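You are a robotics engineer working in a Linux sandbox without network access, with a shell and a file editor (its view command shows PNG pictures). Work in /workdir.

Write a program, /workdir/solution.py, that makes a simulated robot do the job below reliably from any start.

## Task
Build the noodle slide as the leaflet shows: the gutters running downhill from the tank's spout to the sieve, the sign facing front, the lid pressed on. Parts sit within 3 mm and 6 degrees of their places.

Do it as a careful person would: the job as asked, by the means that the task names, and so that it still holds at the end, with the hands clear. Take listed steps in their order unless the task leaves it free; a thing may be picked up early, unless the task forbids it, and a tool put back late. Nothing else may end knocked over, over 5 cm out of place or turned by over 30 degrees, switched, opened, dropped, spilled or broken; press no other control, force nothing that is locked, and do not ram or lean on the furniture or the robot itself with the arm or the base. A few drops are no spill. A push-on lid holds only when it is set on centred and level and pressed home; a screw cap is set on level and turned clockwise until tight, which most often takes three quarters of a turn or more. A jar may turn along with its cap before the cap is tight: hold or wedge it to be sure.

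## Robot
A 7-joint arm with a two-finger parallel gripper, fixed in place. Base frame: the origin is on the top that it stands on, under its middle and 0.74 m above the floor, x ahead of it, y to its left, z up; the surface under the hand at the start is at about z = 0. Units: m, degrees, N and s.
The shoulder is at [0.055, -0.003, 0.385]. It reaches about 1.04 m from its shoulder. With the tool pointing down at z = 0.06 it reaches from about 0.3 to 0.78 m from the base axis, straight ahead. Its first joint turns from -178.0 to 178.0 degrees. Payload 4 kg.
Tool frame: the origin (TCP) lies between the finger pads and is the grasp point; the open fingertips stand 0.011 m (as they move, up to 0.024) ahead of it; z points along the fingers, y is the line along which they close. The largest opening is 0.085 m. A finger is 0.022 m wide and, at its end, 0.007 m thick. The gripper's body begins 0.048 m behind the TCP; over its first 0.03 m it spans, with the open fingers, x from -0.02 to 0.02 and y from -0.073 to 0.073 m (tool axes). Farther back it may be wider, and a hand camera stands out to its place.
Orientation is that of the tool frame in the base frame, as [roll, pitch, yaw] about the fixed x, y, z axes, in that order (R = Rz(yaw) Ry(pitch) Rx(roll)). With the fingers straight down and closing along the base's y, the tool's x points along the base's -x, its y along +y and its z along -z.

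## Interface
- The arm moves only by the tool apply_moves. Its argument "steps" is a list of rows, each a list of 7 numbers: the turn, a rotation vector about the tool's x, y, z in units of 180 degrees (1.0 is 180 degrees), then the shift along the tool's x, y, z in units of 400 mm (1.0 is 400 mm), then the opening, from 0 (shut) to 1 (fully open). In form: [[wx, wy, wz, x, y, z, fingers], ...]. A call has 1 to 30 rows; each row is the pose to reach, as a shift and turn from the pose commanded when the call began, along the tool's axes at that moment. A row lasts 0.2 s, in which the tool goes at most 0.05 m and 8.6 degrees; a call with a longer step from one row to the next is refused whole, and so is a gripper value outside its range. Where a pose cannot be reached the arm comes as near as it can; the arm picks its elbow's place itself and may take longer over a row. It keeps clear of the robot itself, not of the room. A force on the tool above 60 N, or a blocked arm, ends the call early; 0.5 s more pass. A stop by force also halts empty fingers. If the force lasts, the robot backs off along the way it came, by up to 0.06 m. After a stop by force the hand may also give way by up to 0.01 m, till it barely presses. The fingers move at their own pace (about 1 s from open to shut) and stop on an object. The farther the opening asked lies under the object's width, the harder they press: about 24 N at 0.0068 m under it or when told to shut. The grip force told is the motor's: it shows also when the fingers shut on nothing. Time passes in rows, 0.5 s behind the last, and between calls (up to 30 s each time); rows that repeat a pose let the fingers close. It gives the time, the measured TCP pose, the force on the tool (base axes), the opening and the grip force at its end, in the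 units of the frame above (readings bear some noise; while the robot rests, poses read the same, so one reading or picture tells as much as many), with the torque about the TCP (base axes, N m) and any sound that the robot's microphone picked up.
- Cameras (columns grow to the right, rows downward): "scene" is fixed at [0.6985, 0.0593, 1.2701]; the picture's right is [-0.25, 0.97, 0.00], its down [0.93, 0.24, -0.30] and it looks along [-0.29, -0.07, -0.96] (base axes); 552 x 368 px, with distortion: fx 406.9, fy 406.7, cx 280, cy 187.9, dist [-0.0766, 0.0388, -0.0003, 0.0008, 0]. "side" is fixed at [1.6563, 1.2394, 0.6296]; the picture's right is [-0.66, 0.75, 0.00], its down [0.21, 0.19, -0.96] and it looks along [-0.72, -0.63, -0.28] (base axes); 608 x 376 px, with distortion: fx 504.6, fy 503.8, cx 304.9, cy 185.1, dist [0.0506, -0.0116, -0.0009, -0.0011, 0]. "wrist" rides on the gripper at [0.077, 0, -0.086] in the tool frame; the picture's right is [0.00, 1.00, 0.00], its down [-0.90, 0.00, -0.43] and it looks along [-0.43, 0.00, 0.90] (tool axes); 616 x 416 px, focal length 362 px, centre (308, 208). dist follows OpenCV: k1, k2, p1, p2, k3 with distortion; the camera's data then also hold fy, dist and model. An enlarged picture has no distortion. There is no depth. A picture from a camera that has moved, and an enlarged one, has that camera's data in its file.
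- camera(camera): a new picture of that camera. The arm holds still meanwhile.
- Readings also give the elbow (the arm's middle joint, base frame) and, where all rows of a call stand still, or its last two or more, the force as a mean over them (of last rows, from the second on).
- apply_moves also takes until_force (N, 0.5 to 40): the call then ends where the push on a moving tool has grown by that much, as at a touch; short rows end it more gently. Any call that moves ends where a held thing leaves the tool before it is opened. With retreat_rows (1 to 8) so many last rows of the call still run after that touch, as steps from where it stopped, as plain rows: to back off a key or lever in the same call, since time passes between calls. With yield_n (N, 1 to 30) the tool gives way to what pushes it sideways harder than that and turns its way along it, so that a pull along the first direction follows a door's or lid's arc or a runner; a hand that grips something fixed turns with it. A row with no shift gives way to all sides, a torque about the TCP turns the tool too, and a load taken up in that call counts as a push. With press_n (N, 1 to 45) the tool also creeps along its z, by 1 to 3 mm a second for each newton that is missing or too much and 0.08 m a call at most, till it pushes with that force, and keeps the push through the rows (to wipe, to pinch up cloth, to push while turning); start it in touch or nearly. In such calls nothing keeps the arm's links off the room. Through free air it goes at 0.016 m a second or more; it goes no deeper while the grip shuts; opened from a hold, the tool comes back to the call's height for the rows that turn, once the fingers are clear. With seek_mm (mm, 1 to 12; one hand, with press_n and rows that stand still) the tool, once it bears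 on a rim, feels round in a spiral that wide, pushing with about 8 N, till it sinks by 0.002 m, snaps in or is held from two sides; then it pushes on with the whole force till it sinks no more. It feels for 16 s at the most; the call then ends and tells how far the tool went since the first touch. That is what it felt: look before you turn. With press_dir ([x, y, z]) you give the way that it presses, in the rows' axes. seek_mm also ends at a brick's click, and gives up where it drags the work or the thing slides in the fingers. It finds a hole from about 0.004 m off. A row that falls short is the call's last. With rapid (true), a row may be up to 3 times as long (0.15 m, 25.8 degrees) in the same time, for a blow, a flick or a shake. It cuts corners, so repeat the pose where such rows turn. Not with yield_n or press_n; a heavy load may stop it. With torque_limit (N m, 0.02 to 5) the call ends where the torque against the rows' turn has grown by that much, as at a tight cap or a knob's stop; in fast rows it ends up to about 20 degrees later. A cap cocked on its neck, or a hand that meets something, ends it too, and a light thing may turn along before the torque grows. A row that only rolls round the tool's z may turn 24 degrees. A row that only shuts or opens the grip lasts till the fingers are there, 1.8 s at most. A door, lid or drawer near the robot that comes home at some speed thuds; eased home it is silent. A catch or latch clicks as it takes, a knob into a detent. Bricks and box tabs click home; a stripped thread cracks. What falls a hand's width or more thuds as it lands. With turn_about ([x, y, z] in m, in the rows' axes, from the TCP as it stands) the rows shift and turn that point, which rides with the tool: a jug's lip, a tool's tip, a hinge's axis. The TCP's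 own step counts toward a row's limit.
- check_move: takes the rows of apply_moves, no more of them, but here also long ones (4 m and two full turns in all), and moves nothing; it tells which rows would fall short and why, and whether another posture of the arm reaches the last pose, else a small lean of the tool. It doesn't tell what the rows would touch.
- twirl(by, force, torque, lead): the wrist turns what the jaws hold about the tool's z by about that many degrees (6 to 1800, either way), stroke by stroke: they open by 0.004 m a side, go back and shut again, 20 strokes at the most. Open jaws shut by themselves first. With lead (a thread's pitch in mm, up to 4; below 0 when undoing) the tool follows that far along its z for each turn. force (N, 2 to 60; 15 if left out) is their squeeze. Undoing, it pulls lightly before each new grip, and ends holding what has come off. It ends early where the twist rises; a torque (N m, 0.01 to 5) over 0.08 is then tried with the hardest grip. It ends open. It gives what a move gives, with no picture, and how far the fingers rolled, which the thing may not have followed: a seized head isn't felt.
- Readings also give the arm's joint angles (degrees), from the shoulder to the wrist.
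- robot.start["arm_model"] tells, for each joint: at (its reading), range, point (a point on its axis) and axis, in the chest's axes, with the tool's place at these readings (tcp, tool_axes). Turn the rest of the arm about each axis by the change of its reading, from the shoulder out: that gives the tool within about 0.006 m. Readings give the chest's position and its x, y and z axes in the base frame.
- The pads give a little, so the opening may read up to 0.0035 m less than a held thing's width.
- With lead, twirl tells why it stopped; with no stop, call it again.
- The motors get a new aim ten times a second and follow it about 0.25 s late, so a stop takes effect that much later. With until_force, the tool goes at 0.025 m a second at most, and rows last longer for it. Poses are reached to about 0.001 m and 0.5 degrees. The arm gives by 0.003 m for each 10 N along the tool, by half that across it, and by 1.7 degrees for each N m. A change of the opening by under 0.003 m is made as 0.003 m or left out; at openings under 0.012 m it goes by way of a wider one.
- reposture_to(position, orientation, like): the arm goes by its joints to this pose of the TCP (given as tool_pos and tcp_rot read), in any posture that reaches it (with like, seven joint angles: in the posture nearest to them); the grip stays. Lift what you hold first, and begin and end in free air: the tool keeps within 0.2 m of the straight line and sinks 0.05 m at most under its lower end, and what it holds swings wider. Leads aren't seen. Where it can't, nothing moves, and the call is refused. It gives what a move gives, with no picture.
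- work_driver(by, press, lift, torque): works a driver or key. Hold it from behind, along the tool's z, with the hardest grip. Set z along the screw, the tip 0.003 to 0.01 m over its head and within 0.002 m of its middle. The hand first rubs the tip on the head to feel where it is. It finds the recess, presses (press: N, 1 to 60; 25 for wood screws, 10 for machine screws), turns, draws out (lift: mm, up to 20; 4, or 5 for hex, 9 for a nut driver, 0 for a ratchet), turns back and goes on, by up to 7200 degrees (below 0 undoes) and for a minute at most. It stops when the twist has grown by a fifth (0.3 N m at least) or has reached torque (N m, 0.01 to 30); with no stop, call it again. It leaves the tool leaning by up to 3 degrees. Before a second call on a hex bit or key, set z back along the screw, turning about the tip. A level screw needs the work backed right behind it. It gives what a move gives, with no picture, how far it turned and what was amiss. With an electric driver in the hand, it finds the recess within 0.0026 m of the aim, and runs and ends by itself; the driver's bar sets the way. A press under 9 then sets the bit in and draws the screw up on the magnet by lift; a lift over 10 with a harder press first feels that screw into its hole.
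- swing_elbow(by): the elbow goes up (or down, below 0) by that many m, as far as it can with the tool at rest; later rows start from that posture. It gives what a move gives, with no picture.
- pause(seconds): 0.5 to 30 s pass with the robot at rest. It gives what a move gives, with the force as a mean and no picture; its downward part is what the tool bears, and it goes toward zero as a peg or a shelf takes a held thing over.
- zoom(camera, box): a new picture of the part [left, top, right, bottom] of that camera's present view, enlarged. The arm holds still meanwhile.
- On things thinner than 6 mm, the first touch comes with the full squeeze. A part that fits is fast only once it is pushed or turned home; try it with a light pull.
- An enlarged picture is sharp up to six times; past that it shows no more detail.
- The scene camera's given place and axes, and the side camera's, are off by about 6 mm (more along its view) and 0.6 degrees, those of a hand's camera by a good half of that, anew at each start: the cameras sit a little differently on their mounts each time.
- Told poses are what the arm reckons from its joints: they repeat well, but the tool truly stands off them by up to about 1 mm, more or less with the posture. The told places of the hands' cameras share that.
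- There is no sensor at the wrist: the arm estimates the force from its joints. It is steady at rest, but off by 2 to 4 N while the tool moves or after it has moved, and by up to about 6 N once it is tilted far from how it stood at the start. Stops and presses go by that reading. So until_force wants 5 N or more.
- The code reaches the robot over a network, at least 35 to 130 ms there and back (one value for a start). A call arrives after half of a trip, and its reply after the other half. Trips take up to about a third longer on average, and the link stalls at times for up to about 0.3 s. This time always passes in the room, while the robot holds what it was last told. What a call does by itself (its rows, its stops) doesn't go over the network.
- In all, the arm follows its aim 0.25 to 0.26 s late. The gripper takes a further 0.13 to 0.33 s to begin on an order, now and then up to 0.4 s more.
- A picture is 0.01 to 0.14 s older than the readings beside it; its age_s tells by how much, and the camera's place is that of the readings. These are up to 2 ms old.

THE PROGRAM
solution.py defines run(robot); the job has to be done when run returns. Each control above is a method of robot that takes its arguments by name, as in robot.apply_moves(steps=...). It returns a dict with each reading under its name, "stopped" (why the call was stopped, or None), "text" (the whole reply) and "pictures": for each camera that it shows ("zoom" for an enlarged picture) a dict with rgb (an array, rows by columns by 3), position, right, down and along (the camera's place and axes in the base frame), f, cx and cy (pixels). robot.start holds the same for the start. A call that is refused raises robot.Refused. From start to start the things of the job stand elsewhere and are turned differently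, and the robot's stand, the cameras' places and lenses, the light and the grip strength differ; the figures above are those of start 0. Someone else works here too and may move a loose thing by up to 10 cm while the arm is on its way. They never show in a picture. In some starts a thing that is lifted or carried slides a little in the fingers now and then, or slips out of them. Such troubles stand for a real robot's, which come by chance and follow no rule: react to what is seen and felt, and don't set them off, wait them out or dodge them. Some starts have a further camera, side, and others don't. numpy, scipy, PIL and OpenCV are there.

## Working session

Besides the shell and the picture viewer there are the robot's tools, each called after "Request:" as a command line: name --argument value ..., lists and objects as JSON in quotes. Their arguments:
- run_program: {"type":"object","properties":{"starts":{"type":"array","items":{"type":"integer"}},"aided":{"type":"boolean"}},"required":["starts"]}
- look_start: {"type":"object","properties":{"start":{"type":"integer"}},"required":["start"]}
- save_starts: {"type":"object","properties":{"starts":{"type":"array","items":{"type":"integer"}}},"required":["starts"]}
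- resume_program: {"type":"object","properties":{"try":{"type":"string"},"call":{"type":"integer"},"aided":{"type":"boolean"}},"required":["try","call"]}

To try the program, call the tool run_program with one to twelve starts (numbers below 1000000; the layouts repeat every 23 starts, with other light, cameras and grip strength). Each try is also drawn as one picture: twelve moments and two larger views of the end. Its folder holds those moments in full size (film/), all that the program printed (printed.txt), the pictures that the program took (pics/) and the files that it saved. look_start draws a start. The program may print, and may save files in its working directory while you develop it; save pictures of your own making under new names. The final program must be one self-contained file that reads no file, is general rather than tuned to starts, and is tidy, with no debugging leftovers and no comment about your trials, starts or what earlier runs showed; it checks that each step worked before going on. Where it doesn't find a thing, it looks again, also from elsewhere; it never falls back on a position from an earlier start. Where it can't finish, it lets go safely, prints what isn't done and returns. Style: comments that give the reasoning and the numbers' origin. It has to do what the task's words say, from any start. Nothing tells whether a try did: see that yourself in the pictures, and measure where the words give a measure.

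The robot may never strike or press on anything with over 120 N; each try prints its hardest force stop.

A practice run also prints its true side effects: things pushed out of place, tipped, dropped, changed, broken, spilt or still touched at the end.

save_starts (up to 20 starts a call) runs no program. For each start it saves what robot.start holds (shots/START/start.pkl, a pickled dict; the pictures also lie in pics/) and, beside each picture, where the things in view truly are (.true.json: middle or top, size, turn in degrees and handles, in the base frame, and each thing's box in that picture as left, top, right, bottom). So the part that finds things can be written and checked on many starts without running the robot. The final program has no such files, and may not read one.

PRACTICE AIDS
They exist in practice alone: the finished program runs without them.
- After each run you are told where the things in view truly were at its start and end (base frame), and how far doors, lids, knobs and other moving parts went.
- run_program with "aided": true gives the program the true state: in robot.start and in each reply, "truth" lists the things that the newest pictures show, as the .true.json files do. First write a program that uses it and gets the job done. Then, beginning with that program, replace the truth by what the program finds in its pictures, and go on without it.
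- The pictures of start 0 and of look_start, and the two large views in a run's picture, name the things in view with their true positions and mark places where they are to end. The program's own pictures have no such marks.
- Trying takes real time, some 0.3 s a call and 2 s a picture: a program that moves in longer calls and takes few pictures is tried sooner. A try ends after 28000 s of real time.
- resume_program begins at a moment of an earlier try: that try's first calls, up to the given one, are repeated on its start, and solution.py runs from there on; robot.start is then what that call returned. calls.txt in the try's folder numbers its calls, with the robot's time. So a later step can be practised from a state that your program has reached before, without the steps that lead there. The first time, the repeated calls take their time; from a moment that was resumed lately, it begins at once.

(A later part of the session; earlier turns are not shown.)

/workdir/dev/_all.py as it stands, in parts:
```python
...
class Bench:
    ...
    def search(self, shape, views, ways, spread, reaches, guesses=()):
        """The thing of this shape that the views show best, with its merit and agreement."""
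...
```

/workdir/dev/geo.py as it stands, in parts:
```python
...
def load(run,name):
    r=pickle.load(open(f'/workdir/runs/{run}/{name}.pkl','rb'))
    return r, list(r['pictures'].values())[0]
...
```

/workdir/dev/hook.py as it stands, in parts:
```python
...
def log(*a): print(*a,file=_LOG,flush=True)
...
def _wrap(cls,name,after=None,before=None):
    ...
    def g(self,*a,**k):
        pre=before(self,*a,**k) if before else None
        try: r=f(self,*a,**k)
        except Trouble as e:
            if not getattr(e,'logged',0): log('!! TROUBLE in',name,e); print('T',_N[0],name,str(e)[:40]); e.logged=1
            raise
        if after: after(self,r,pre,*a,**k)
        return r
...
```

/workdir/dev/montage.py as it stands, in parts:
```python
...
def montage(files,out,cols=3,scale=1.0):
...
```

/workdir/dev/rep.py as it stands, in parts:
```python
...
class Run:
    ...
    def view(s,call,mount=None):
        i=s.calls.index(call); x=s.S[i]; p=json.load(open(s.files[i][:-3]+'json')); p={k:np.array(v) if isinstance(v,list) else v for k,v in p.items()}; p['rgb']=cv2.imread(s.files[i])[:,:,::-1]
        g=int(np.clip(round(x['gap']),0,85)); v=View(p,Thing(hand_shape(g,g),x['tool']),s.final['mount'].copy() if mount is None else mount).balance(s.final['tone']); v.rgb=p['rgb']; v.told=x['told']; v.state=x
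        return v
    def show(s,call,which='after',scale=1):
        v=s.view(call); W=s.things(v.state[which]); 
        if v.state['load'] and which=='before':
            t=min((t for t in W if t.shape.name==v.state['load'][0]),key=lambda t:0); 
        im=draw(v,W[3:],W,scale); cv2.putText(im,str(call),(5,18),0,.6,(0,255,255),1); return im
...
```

Request:
run_program --starts '[7,8,9,10]' --aided true

```text
start 7: the program ran to its end; ended at 1760 s after 910 calls; force stops 0; side effects: none; picture: runs/021_start7/film.png
truly, at the start (base frame, m): slide board middle [0.324, -0.044, 0.016], turned -79.0 degrees; one ring bamboo pole middle [0.077, 0.375, 0.038], turned 7.0 degrees; two ring bamboo pole middle [0.226, 0.566, 0.058], turned 141.0 degrees; three ring bamboo pole middle [0.2, 0.33, 0.085], turned 90.0 degrees; four ring bamboo pole middle [0.14, 0.39, 0.105], turned 90.0 degrees; five ring bamboo pole middle [0.14, 0.27, 0.125], turned 90.0 degrees; six ring bamboo pole middle [0.14, 0.33, 0.145], turned 90.0 degrees; bamboo gutter middle [0.534, -0.4, 0.024], turned -99.0 degrees; bamboo gutter middle [0.416, -0.488, 0.024], turned -69.0 degrees; bamboo gutter middle [0.312, -0.403, 0.024], turned 95.0 degrees; bamboo gutter middle [0.24, -0.405, 0.024], turned 93.0 degrees; bamboo gutter middle [0.154, -0.406, 0.024], turned 88.0 degrees; wooden tub middle [0.326, 0.29, 0.018], turned 63.0 degrees; noodle sieve middle [0.314, 0.453, 0.018], turned -2.0 degrees; dipping cup middle [0.52, 0.314, 0.024], turned -174.0 degrees; dipping cup middle [0.537, 0.107, 0.024], turned -178.0 degrees
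truly, at the end (base frame, m): slide board middle [0.324, -0.044, 0.016], turned -79.0 degrees; one ring bamboo pole middle [0.243, -0.018, 0.049], turned 11.0 degrees; two ring bamboo pole middle [0.269, -0.161, 0.069], turned -168.0 degrees; three ring bamboo pole middle [0.372, -0.202, 0.089], turned 11.0 degrees; four ring bamboo pole middle [0.413, -0.098, 0.109], turned 11.0 degrees; five ring bamboo pole middle [0.386, 0.044, 0.129], turned 11.0 degrees; six ring bamboo pole middle [0.365, 0.155, 0.149], turned 11.0 degrees; bamboo gutter middle [0.27, -0.162, 0.135], turned 101.0 degrees; bamboo gutter middle [0.418, -0.488, 0.024], turned -76.0 degrees; bamboo gutter middle [0.311, -0.4, 0.024], turned 84.0 degrees; bamboo gutter middle [0.363, -0.488, 0.026], turned 97.0 degrees; bamboo gutter middle [0.243, -0.02, 0.095], turned 101.0 degrees; wooden tub middle [0.235, 0.09, 0.044], turned 28.0 degrees; noodle sieve middle [0.234, 0.09, 0.058], turned 4.0 degrees; dipping cup middle [0.326, -0.039, 0.05], turned 135.0 degrees; dipping cup middle [0.342, -0.127, 0.05], turned 156.0 degrees
T 40 grasp it isn't where it was
T 134 travel it has slipped out of the fingers
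T 199 travel it has slipped out of the fingers
T 274 travel it has slipped out of the fingers
T 378 travel it has slipped out of the fingers
T 498 grasp it isn't where it was
T 602 travel it has slipped out of the fingers
T 742 travel it has slipped out of the fingers
T 782 choose there is no way to take hold of it
T 810 choose there is no way to take hold of it
T 830 choose there is no way to take hold of it
T 850 choose there is no way to take hold of it
T 870 choose there is no way to take hold of it
T 890 choose there is no way to take hold of it
T 909 choose there is no way to take hold of it
Not done: the gutter on the 3-ring pole. there is no way to take hold of it
Not done: the gutter on the 4-ring pole.
Not done: the gutter on the 5-ring pole.
Not done: the tank on the 6-ring pole.
Not done: the sign in its hole.
Not done: the lid pressed on the tank.
calls 910 cpu 236

start 8: the program ran to its end; ended at 1590 s after 837 calls; force stops 0; side effects: ns pole5 on the floor; picture: runs/021_start8/film.png
truly, at the start (base frame, m): slide board middle [0.287, -0.051, 0.016], turned 88.0 degrees; one ring bamboo pole middle [0.128, 0.544, 0.038], turned -50.0 degrees; two ring bamboo pole middle [0.291, 0.559, 0.058], turned -69.0 degrees; three ring bamboo pole middle [0.2, 0.33, 0.085], turned 90.0 degrees; four ring bamboo pole middle [0.14, 0.39, 0.105], turned 90.0 degrees; five ring bamboo pole middle [0.14, 0.27, 0.125], turned 90.0 degrees; six ring bamboo pole middle [0.14, 0.33, 0.145], turned 90.0 degrees; bamboo gutter middle [0.504, -0.4, 0.024], turned 120.0 degrees; bamboo gutter middle [0.4, -0.385, 0.024], turned -87.0 degrees; bamboo gutter middle [0.318, -0.402, 0.024], turned 91.0 degrees; bamboo gutter middle [0.234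, -0.383, 0.024], turned 88.0 degrees; bamboo gutter middle [0.167, -0.451, 0.024], turned 89.0 degrees; wooden tub middle [0.433, 0.27, 0.018], turned 107.0 degrees; noodle sieve middle [0.317, 0.444, 0.018], turned 90.0 degrees; dipping cup middle [0.494, 0.13, 0.024], turned -9.0 degrees; dipping cup middle [0.505, 0.031, 0.024], turned -168.0 degrees
truly, at the end (base frame, m): slide board middle [0.287, -0.051, 0.016], turned 88.0 degrees; one ring bamboo pole middle [0.361, -0.094, 0.049], turned -93.0 degrees; two ring bamboo pole middle [0.367, 0.051, 0.069], turned 88.0 degrees; three ring bamboo pole middle [0.277, 0.115, 0.089], turned -93.0 degrees; four ring bamboo pole middle [0.213, 0.023, 0.109], turned 87.0 degrees; five ring bamboo pole middle [0.206, -0.122, 0.129], turned -2.0 degrees; six ring bamboo pole middle [1.204, -0.092, -0.725], turned 115.0 degrees; bamboo gutter middle [0.504, -0.4, 0.024], turned 120.0 degrees; bamboo gutter middle [0.4, -0.385, 0.024], turned -87.0 degrees; bamboo gutter middle [0.318, -0.402, 0.024], turned 91.0 degrees; bamboo gutter middle [0.234, -0.383, 0.024], turned 88.0 degrees; bamboo gutter middle [0.167, -0.451, 0.024], turned 89.0 degrees; wooden tub middle [0.344, -0.202, 0.044], turned 106.0 degrees; noodle sieve middle [0.344, -0.201, 0.058], turned 40.0 degrees; dipping cup middle [0.288, 0.034, 0.05], turned -16.0 degrees; dipping cup middle [0.285, -0.056, 0.05], turned -167.0 degrees
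T 47 travel it has slipped out of the fingers
T 115 grasp it isn't where it was
T 228 grasp it isn't where it was
T 353 travel it has slipped out of the fingers
T 398 travel it has slipped out of the fingers
T 499 go it has slipped out of the fingers
T 594 travel it has slipped out of the fingers
T 696 travel it has slipped out of the fingers
T 718 choose it isn't to be found
T 738 choose it isn't to be found
T 757 choose it isn't to be found
T 777 choose it isn't to be found
T 796 choose it isn't to be found
T 816 choose it isn't to be found
T 836 choose it isn't to be found
Not done: the 6-ring pole in its hole. it isn't to be found
Not done: the gutter on the 1-ring pole.
Not done: the gutter on the 2-ring pole.
Not done: the gutter on the 3-ring pole.
Not done: the gutter on the 4-ring pole.
Not done: the gutter on the 5-ring pole.
Not done: the tank on the 6-ring pole.
Not done: the sign in its hole.
Not done: the lid pressed on the tank.
calls 837 cpu 252

start 9: the program ran to its end; ended at 2291 s after 1062 calls; force stops 0; side effects: none; picture: runs/021_start9/film.png
truly, at the start (base frame, m): slide board middle [0.355, -0.06, 0.016], turned 95.0 degrees; one ring bamboo pole middle [0.27, 0.587, 0.038], turned -97.0 degrees; two ring bamboo pole middle [0.504, 0.317, 0.058], turned -69.0 degrees; three ring bamboo pole middle [0.2, 0.33, 0.085], turned 90.0 degrees; four ring bamboo pole middle [0.14, 0.39, 0.105], turned 90.0 degrees; five ring bamboo pole middle [0.14, 0.27, 0.125], turned 90.0 degrees; six ring bamboo pole middle [0.14, 0.33, 0.145], turned 90.0 degrees; bamboo gutter middle [0.48, -0.493, 0.024], turned -93.0 degrees; bamboo gutter middle [0.388, -0.406, 0.024], turned 90.0 degrees; bamboo gutter middle [0.32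, -0.401, 0.024], turned 90.0 degrees; bamboo gutter middle [0.24, -0.405, 0.024], turned 93.0 degrees; bamboo gutter middle [0.137, -0.502, 0.024], turned -76.0 degrees; wooden tub middle [0.289, 0.275, 0.018], turned 85.0 degrees; noodle sieve middle [0.359, 0.43, 0.018], turned -102.0 degrees; dipping cup middle [0.441, 0.31, 0.024], turned -179.0 degrees; dipping cup middle [0.487, 0.224, 0.024], turned 167.0 degrees
truly, at the end (base frame, m): slide board middle [0.355, -0.06, 0.016], turned 95.0 degrees; one ring bamboo pole middle [0.434, -0.093, 0.049], turned -174.0 degrees; two ring bamboo pole middle [0.42, 0.052, 0.069], turned -85.0 degrees; three ring bamboo pole middle [0.322, 0.103, 0.089], turned -175.0 degrees; four ring bamboo pole middle [0.271, 0.003, 0.109], turned 6.0 degrees; five ring bamboo pole middle [0.284, -0.142, 0.129], turned 6.0 degrees; six ring bamboo pole middle [0.295, -0.254, 0.149], turned 6.0 degrees; bamboo gutter middle [0.355, 0.052, 0.099], turned -15.0 degrees; bamboo gutter middle [0.321, 0.103, 0.175], turned 5.0 degrees; bamboo gutter middle [0.271, 0.002, 0.215], turned 95.0 degrees; bamboo gutter middle [0.419, 0.053, 0.135], turned -84.0 degrees; bamboo gutter middle [0.434, -0.091, 0.095], turned -85.0 degrees; wooden tub middle [0.432, -0.201, 0.044], turned 75.0 degrees; noodle sieve middle [0.432, -0.201, 0.058], turned 173.0 degrees; dipping cup middle [0.344, 0.024, 0.05], turned 68.0 degrees; dipping cup middle [0.352, -0.066, 0.05], turned 127.0 degrees
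T 79 put the hand can't put it there as it holds 
T 231 travel it has slipped out of the fingers
T 331 travel it has slipped out of the fingers
T 421 travel it has slipped out of the fingers
T 511 travel it has slipped out of the fingers
T 655 travel it has slipped out of the fingers
T 754 choose it isn't to be found
T 785 choose it isn't to be found
T 830 choose it isn't to be found
T 870 choose it isn't to be found
T 910 choose there is no way to take hold of it
T 937 choose there is no way to take hold of it
T 956 choose there is no way to take hold of it
T 976 choose there is no way to take hold of it
T 1003 choose there is no way to take hold of it
T 1035 choose there is no way to take hold of it
T 1061 choose there is no way to take hold of it
Not done: the cup in its ring. there is no way to take hold of it
Not done: the gutter on the 5-ring pole. it isn't to be found
Not done: the tank on the 6-ring pole.
Not done: the sign in its hole.
Not done: the lid pressed on the tank.
calls 1062 cpu 519

start 10: the program ran to its end; ended at 1651 s after 897 calls; force stops 0; side effects: none; picture: runs/021_start10/film.png
truly, at the start (base frame, m): slide board middle [0.329, -0.056, 0.016], turned 91.0 degrees; one ring bamboo pole middle [0.026, 0.482, 0.038], turned 105.0 degrees; two ring bamboo pole middle [0.065, 0.326, 0.058], turned -29.0 degrees; three ring bamboo pole middle [0.2, 0.33, 0.085], turned 90.0 degrees; four ring bamboo pole middle [0.14, 0.39, 0.105], turned 90.0 degrees; five ring bamboo pole middle [0.14, 0.27, 0.125], turned 90.0 degrees; six ring bamboo pole middle [0.14, 0.33, 0.145], turned 90.0 degrees; bamboo gutter middle [0.534, -0.488, 0.024], turned -92.0 degrees; bamboo gutter middle [0.52, -0.275, 0.024], turned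 87.0 degrees; bamboo gutter middle [0.319, -0.384, 0.024], turned 91.0 degrees; bamboo gutter middle [0.235, -0.42, 0.024], turned 93.0 degrees; bamboo gutter middle [0.16, -0.401, 0.024], turned 88.0 degrees; wooden tub middle [0.31, 0.272, 0.018], turned 110.0 degrees; noodle sieve middle [0.328, 0.456, 0.018], turned 51.0 degrees; dipping cup middle [0.529, 0.104, 0.024], turned -132.0 degrees; dipping cup middle [0.539, 0.258, 0.024], turned 45.0 degrees
truly, at the end (base frame, m): slide board middle [0.329, -0.057, 0.016], turned 91.0 degrees; two ring bamboo pole middle [0.402, 0.05, 0.069], turned -179.0 degrees; three ring bamboo pole middle [0.308, 0.108, 0.089], turned 1.0 degrees; four ring bamboo pole middle [0.25, 0.012, 0.109], turned 1.0 degrees; five ring bamboo pole middle [0.253, -0.133, 0.129], turned 180.0 degrees; six ring bamboo pole middle [0.255, -0.245, 0.149], turned 1.0 degrees; bamboo gutter middle [0.406, -0.094, 0.095], turned -89.0 degrees; bamboo gutter middle [0.307, 0.108, 0.175], turned 1.0 degrees; bamboo gutter middle [0.403, 0.051, 0.135], turned -89.0 degrees; bamboo gutter middle [0.25, 0.011, 0.215], turned 91.0 degrees; bamboo gutter middle [0.208, -0.132, 0.045], turned 121.0 degrees; wooden tub middle [0.396, -0.203, 0.044], turned 41.0 degrees; noodle sieve middle [0.396, -0.203, 0.058], turned -38.0 degrees; dipping cup middle [0.326, -0.061, 0.05], turned -125.0 degrees; dipping cup middle [0.325, 0.028, 0.05], turned -108.0 degrees; water tank middle [0.396, -0.581, 0.04], turned 171.0 degrees
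T 48 travel it has slipped out of the fingers
T 109 grasp it isn't where it was
T 226 travel it has slipped out of the fingers
T 388 go it has slipped out of the fingers
T 507 travel it has slipped out of the fingers
T 542 grasp it isn't where it was
T 741 travel it has slipped out of the fingers
T 772 choose there is no way to take hold of it
T 797 choose there is no way to take hold of it
T 816 choose there is no way to take hold of it
T 837 choose there is no way to take hold of it
T 857 choose there is no way to take hold of it
T 876 choose there is no way to take hold of it
T 896 choose there is no way to take hold of it
Not done: the gutter on the 5-ring pole. there is no way to take hold of it
Not done: the tank on the 6-ring pole.
Not done: the sign in its hole.
Not done: the lid pressed on the tank.
calls 897 cpu 204
```

```bash
cd /workdir; for s in 7 8 9 10; do echo == $s; grep "FORCED\|TROUBLE\|NOTE detour\|NOTE recheck\|NOTE set\|NOTE straighten" runs/021_start$s/log.txt | sed 's/NOTE //; s/!! TROUBLE in/!/; s/  */ /g' | grep -v "slipped out" | uniq -c | cut -c5-110; done
```

```text
== 7
  1 ! grasp it isn't where it was
  1 FORCED DROP tub [0.32 0.12 0.1 ]
  1 FORCED DROP sieve [0.28 0.39 0.14]
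  1 FORCED DROP 1-ring pole [0.07 0.38 0.26]
  1 detour table [327.5 523.8 14.8 | 80.9 46.7 46.7]
  1 FORCED DROP 2-ring pole [0.23 0.57 0.21]
  1 ! grasp it isn't where it was
  1 FORCED DROP gutter [ 0.18 -0.34 0.14]
  1 detour table [360.0 505.0 5.8 | 12.1 -20.9 -118.6]
  1 FORCED DROP gutter [ 0.35 -0.46 0.14]
  7 ! choose there is no way to take hold of it
== 8
  1 FORCED DROP cup [ 0.34 -0.01 0.1 ]
  2 detour table [478.0 -235.8 24.5 | 29.6 110.4 110.4]
  1 ! grasp it isn't where it was
  1 detour table [310.0 305.0 10.4 | 22.7 -13.1 -59.0]
  1 ! grasp it isn't where it was
  1 FORCED DROP 2-ring pole [0.34 0.49 0.15]
  1 detour table [419.8 476.3 14.8 | 52.4 -90.7 -90.7]
  1 FORCED DROP 3-ring pole [0.25 0.31 0.17]
  1 detour rack [200.2 389.6 7.2 | -0.0 0.1 90.0]
  1 FORCED DROP 4-ring pole [0.14 0.39 0.31]
  1 FORCED DROP 6-ring pole [0.35 0.11 0.41]
  7 ! choose it isn't to be found
== 9
  1 FORCED DROP cup [0.36 0.06 0.09]
  1 ! put the hand can't put it there as it holds it
  1 FORCED DROP 3-ring pole [0.27 0.25 0.2 ]
  1 detour rack [199.5 389.8 7.0 | 0.1 0.0 90.2]
  1 FORCED DROP 4-ring pole [0.14 0.39 0.23]
  1 set down
  1 FORCED DROP 5-ring pole [ 0.28 -0.14 0.31]
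  1 set down
  1 FORCED DROP gutter [0.37 0.05 0.23]
  1 recheck cup in its ring kept
  4 ! choose it isn't to be found
  1 recheck cup in its ring LOOSE
  7 ! choose there is no way to take hold of it
== 10
  1 FORCED DROP cup [0.41 0.07 0.1 ]
  1 detour table [482.0 249.2 24.5 | 29.6 -110.4 -110.4]
  1 ! grasp it isn't where it was
  1 detour table [470.0 270.0 10.4 | 15.1 -26.1 -117.8]
  1 FORCED DROP tub [0.46 0.12 0.1 ]
  1 FORCED DROP 3-ring pole [0.32 0.17 0.18]
  1 detour rack [199.3 390.2 7.1 | -0.0 0.1 90.1]
  1 FORCED DROP 5-ring pole [ 0.37 -0.03 0.37]
  1 ! grasp it isn't where it was
  1 FORCED DROP gutter [ 0.18 -0.14 0.31]
  7 ! choose there is no way to take hold of it
```

```bash
cd /workdir; export OMP_NUM_THREADS=1 OPENBLAS_NUM_THREADS=1; python - <<'EOF'
import sys; sys.path.insert(0,'/workdir/dev')
from rep import *
ims=[]
for n,ks in (('021_start7',(778,782)),('021_start9',(905,910)),('021_start10',(768,772))):
    r=Run(n)
    cs=[c for c in r.calls if c<=ks[1]][-2:]
    ims+=[r.show(c) for c in cs]
montage([ims[i] for i in (0,2,4,1,3,5)],'/workdir/view/a.png',3,1)
EOF
```

```text
(no output)
```

View /workdir/view/a.png

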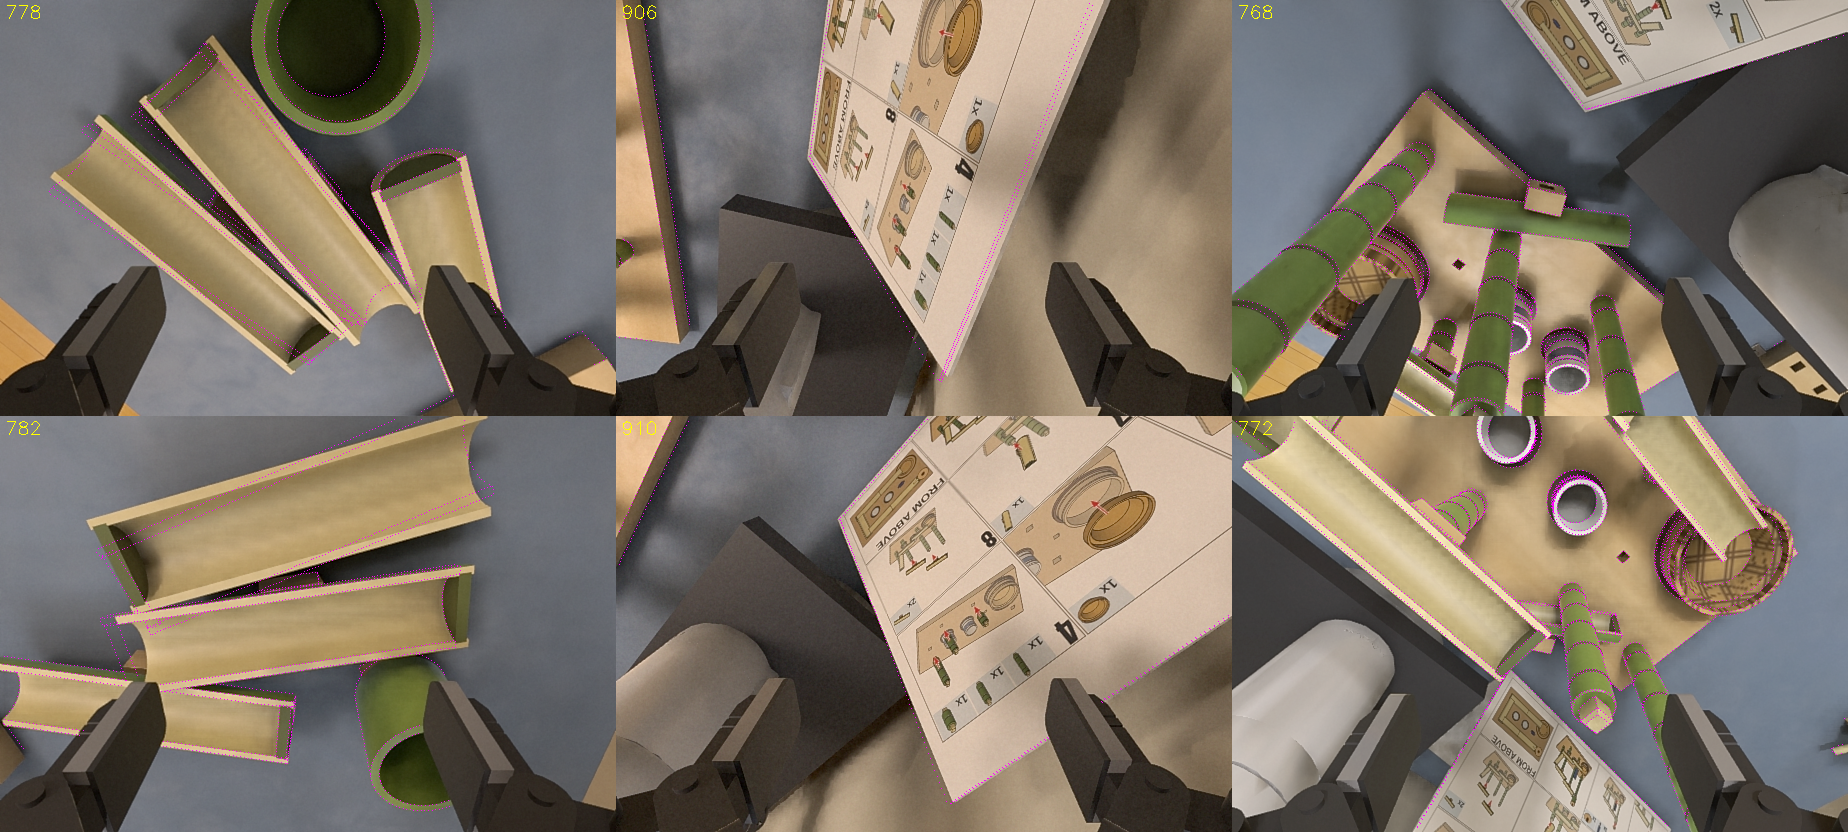

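```bash
cd /workdir; python - <<'EOF'
import glob,re
for f in sorted(glob.glob('runs/0[12]*/log.txt')):
    if '021' in f: continue
    L=open(f).read().split('\n'); n=sum(l.startswith(' PUT') for l in L); out=[]
    for i,l in enumerate(L):
        if 'TROUBLE' in l and ('slipped' in l or "isn't in the fingers" in l):
            j=max(k for k in range(i) if L[k].startswith(' PICK')); calls=[x for x in L[j:i] if x.startswith('  #') and ' t=' in x]
            g=[x for x in calls if float(re.search(r'gap (\S+)',x).group(1))<0.9]
            pos=re.findall(r'\[([-\d., ]+)\] F',calls[-1]); p0=re.search(r'\[(.*?) \|',L[j]).group(1)
            out.append(f"{L[j].split()[1]} from {p0} at {pos[0]}")
    print(f[5:15],n,'carries',*out,sep=' | ')
EOF
```

```text
010_start1 | 0 | carries
010_start4 | 0 | carries
010_start5 | 0 | carries
010_start6 | 0 | carries
010_start7 | 0 | carries
010_start8 | 0 | carries
011_start1 | 1 | carries | cup from 516.2 309.5 0.4 at 0.3664, -0.0378, 0.0936
012_start1 | 0 | carries
013_start1 | 3 | carries
014_start1 | 16 | carries
015_start0 | 9 | carries
015_start2 | 10 | carries
015_start3 | 16 | carries
015_start4 | 10 | carries
016_start0 | 17 | carries | 4-ring from 140.5 391.4 6.9 at 0.3187, 0.1395, 0.3869
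016_start1 | 11 | carries | 5-ring from 139.7 270.1 7.3 at 0.1788, 0.1499, 0.2585
017_start1 | 21 | carries
017_start2 | 21 | carries
017_start3 | 17 | carries | tank from 222.2 -559.3 0.1 at 0.4566, 0.1256, 0.318 | tank from 222.2 -559.3 0.1 at 0.2437, -0.5497, 0.0854
018_start0 | 22 | carries
018_start3 | 32 | carries
018_start4 | 25 | carries
018_start5 | 22 | carries
019_start0 | 0 | carries
020_start3 | 20 | carries
020_start4 | 19 | carries
020_start5 | 24 | carries
020_start6 | 18 | carries
```

```bash
cd /workdir; export OMP_NUM_THREADS=1 OPENBLAS_NUM_THREADS=1; awk '/#720 /{f=1} /#756 /{f=0} f' runs/021_start9/log.txt | grep -v "  #\|   at\|refine .*q=0.[6-9]" | cut -c1-150; awk '/#870 /{f=1} /#911 /{f=0} f' runs/021_start9/log.txt | grep "cup" | cut -c1-150; python - <<'EOF'
import sys; sys.path.insert(0,'/workdir/dev')
from rep import *
r=Run('021_start9'); cs=[c for c in r.calls if 715<c<=754]; print(cs)
print([ (t['name'],t['centre'],t['yaw'],t['tilt']) for t in pickle.load(open(r.dir+'/stock754.pkl','rb'))['truth'] if 'gutter' in t['name']])
montage([r.view(c).rgb[:,:,::-1].copy() for c in cs[:9] if c not in (cs[0],)][:8][0:8][1:7],'/workdir/view/a.png',3,1)
EOF
```

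```text
   board [0.2 0.7 -0.3 | 0.0 0.0 0.0] agree 0.46 89
   board [-0.1 -0.0 0.0 | -0.0 0.0 0.0] agree 0.35 95
   feel True left [0.3 0.2 13.0 | 0.0 0.2 -0.2]
   board [-0.1 0.3 -0.1 | 0.0 0.0 0.1] agree 0.57 149
STEP gutter on the 4-ring pole cpu 189
 PICK gutter [320.6 -399.8 0.2 | 0.0 0.0 90.1] opening 58 polar [-57.64   0.49   0.05  -0.04   0.02 -32.25]
   feel False left [0.4 -0.0 0.2 | 0.1 -0.1 -0.1]
   feel False left [0.5 0.5 0.2 | -0.1 0.1 -0.1]
 PUT gutter on 4-ring pole 1
   board [0.3 0.3 0.1 | 0.0 -0.0 0.0] agree 0.83 47
   board [-0.2 0.3 0.1 | 0.0 -0.0 -0.0] agree 0.80 51
   feel True left [0.7 -0.2 12.8 | 0.1 -0.2 -0.1]
   board [0.6 0.4 0.1 | -0.0 -0.0 0.2] agree 0.83 101
STEP gutter on the 5-ring pole cpu 191
!! TROUBLE in choose it isn't to be found
   refine cup q=0.44 [0.1 0.0 0.2 | 0.1 -0.0 0.4]  TRUE-err [-0.1  0.4  0.3] yaw 0.0 tilt 0
   refine cup q=0.68 [-0.4 0.1 0.2 | 0.0 -0.1 0.3]  TRUE-err [0.2 1.  0.1] yaw 0.0 tilt 0
   refine cup q=0.50 [-0.2 -0.4 0.1 | 0.2 0.1 -0.4]  TRUE-err [-0.1 -0.  -0.1] yaw 0.0 tilt 0
   refine cup q=0.49 [-0.4 -0.4 0.3 | 0.2 0.1 0.4]  TRUE-err [-0.3 -0.   0.1] yaw 0.0 tilt 0
NOTE search cup 1 merit 0.24 agree 0.32 [-60.8 -125.6 0.0 | 0.0 0.0 6.5]  TRUE-err [-412.8  -59.6  -26. ] yaw 0.0 tilt 0
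NOTE search cup 6 merit 0.48 agree 0.57 [-44.5 -146.1 27.9 | 67.1 -72.8 -65.9]  TRUE-err [-420.5  -79.8  -22.8] yaw 0.0 tilt 0
   find cup [-44.5 -146.1 27.9 | 67.1 -72.8 -65.9]
   refine cup q=0.54 [-392.7 -172.1 11.7 | -127.3 -8.0 117.5]  TRUE-err [-425.   -81.5  -14.1] yaw 0.0 tilt 0
NOTE recheck cup in its ring LOOSE
   refine cup q=0.69 [-0.4 -0.1 0.4 | 0.0 -0.1 0.3]  TRUE-err [0.2 0.8 0.3] yaw 0.0 tilt 0
STEP cup in its ring cpu 364
[717, 722, 724, 729, 735, 738, 741, 747, 749, 754]Traceback (most recent call last):
  File "<stdin>", line 4, in <module>
FileNotFoundError: [Errno 2] No such file or directory: '/workdir/runs/021_start9/stock754.pkl'
```

View /workdir/view/a.png

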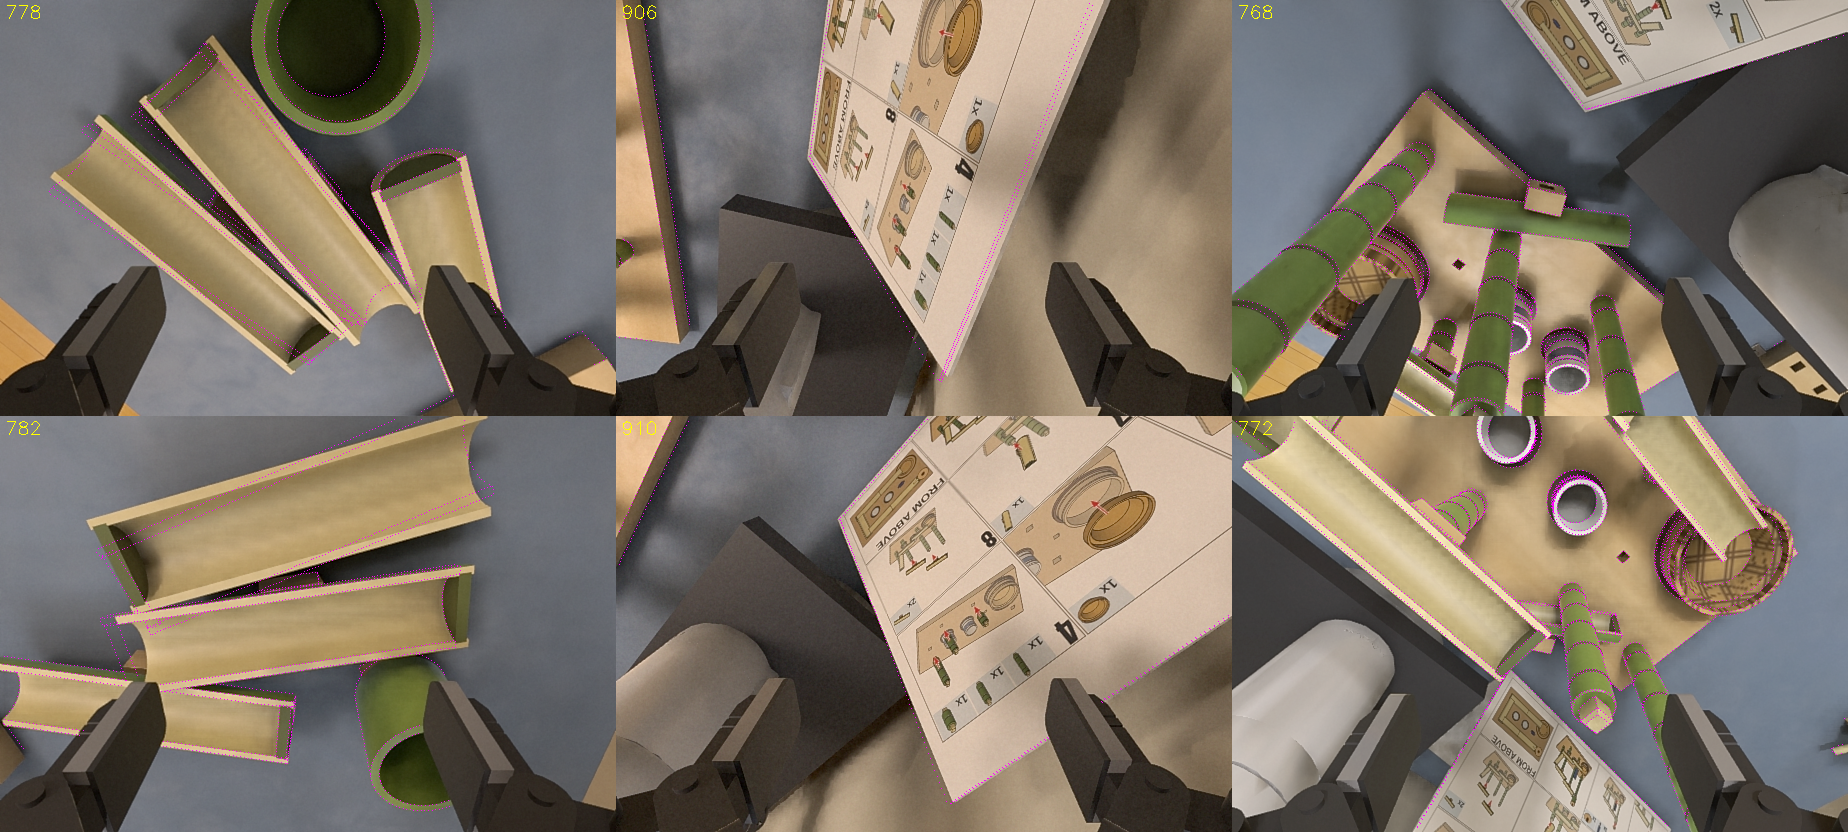

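```bash
cd /workdir; export OMP_NUM_THREADS=1 OPENBLAS_NUM_THREADS=1; awk '/#655 /{f=1} /#700 /{f=0} f' runs/021_start9/log.txt | grep "NOTE\|find\|STEP" | cut -c1-170; ls runs/021_start9/stock*; python - <<'EOF'
import sys; sys.path.insert(0,'/workdir/dev')
from rep import *
r=Run('021_start9'); cs=[c for c in r.calls if 655<c<=700][:6]; print(cs)
f=sorted(glob.glob(r.dir+'/stock6*.pkl'))[-1]
print([ (t['centre'],t['yaw'],t['tilt']) for t in pickle.load(open(f,'rb'))['truth'] if 'gutter' in t['name']])
montage([r.view(c).rgb[:,:,::-1].copy() for c in cs],'/workdir/view/a.png',3,1)
EOF
```

```text
NOTE search gutter 1 merit -0.21 agree 0.09 [324.0 102.1 150.7 | -0.1 0.0 5.5]  TRUE-err [-31.9  50.   75.6] yaw 21.5 tilt 61
NOTE search gutter 8 merit 0.31 agree 0.33 [355.2 17.0 51.4 | -12.8 33.4 132.5]  TRUE-err [  1.1 -24.4 -26.3] yaw 155.4 tilt 61
NOTE search gutter 32 merit 0.37 agree 0.36 [356.1 48.5 72.7 | -36.6 14.8 141.4]  TRUE-err [-7.4  3.6 -5.1] yaw 162.4 tilt 61
NOTE search gutter 36 merit 0.41 agree 0.35 [389.1 21.4 95.5 | -6.1 -12.5 -45.0]  TRUE-err [ 29.8 -25.8  19.5] yaw -29.2 tilt 61
   find gutter [389.1 21.4 95.5 | -6.1 -12.5 -45.0]
NOTE search cup 1 merit 0.17 agree 0.22 [-87.6 -628.4 0.0 | 0.0 0.0 0.6]  TRUE-err [-439.6 -562.4  -26. ] yaw 0.0 tilt 0
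NOTE search cup 6 merit 0.24 agree 0.31 [-85.2 -642.9 22.7 | 24.8 113.4 117.1]  TRUE-err [-427.8 -554.8  -26.7] yaw 0.0 tilt 0
NOTE search cup 24 merit 0.29 agree 0.32 [-79.3 -138.8 10.4 | -30.7 30.5 -129.5]  TRUE-err [-418.8  -77.9  -19.8] yaw 0.0 tilt 0
NOTE search cup 27 merit 0.39 agree 0.38 [-18.8 -602.4 90.6 | 43.5 -125.1 -75.4]  TRUE-err [-386.3 -521.2   30.4] yaw 0.0 tilt 0
   find cup [-18.8 -602.4 90.6 | 43.5 -125.1 -75.4]
runs/021_start9/stock1003.pkl
runs/021_start9/stock1035.pkl
runs/021_start9/stock1061.pkl
runs/021_start9/stock143.pkl
runs/021_start9/stock265.pkl
runs/021_start9/stock364.pkl
runs/021_start9/stock38.pkl
runs/021_start9/stock455.pkl
runs/021_start9/stock544.pkl
runs/021_start9/stock706.pkl
runs/021_start9/stock785.pkl
runs/021_start9/stock830.pkl
runs/021_start9/stock870.pkl
runs/021_start9/stock910.pkl
runs/021_start9/stock937.pkl
runs/021_start9/stock956.pkl
runs/021_start9/stock976.pkl
[666, 669, 672, 675, 678, 681]Traceback (most recent call last):
  File "<stdin>", line 4, in <module>
IndexError: list index out of range
```

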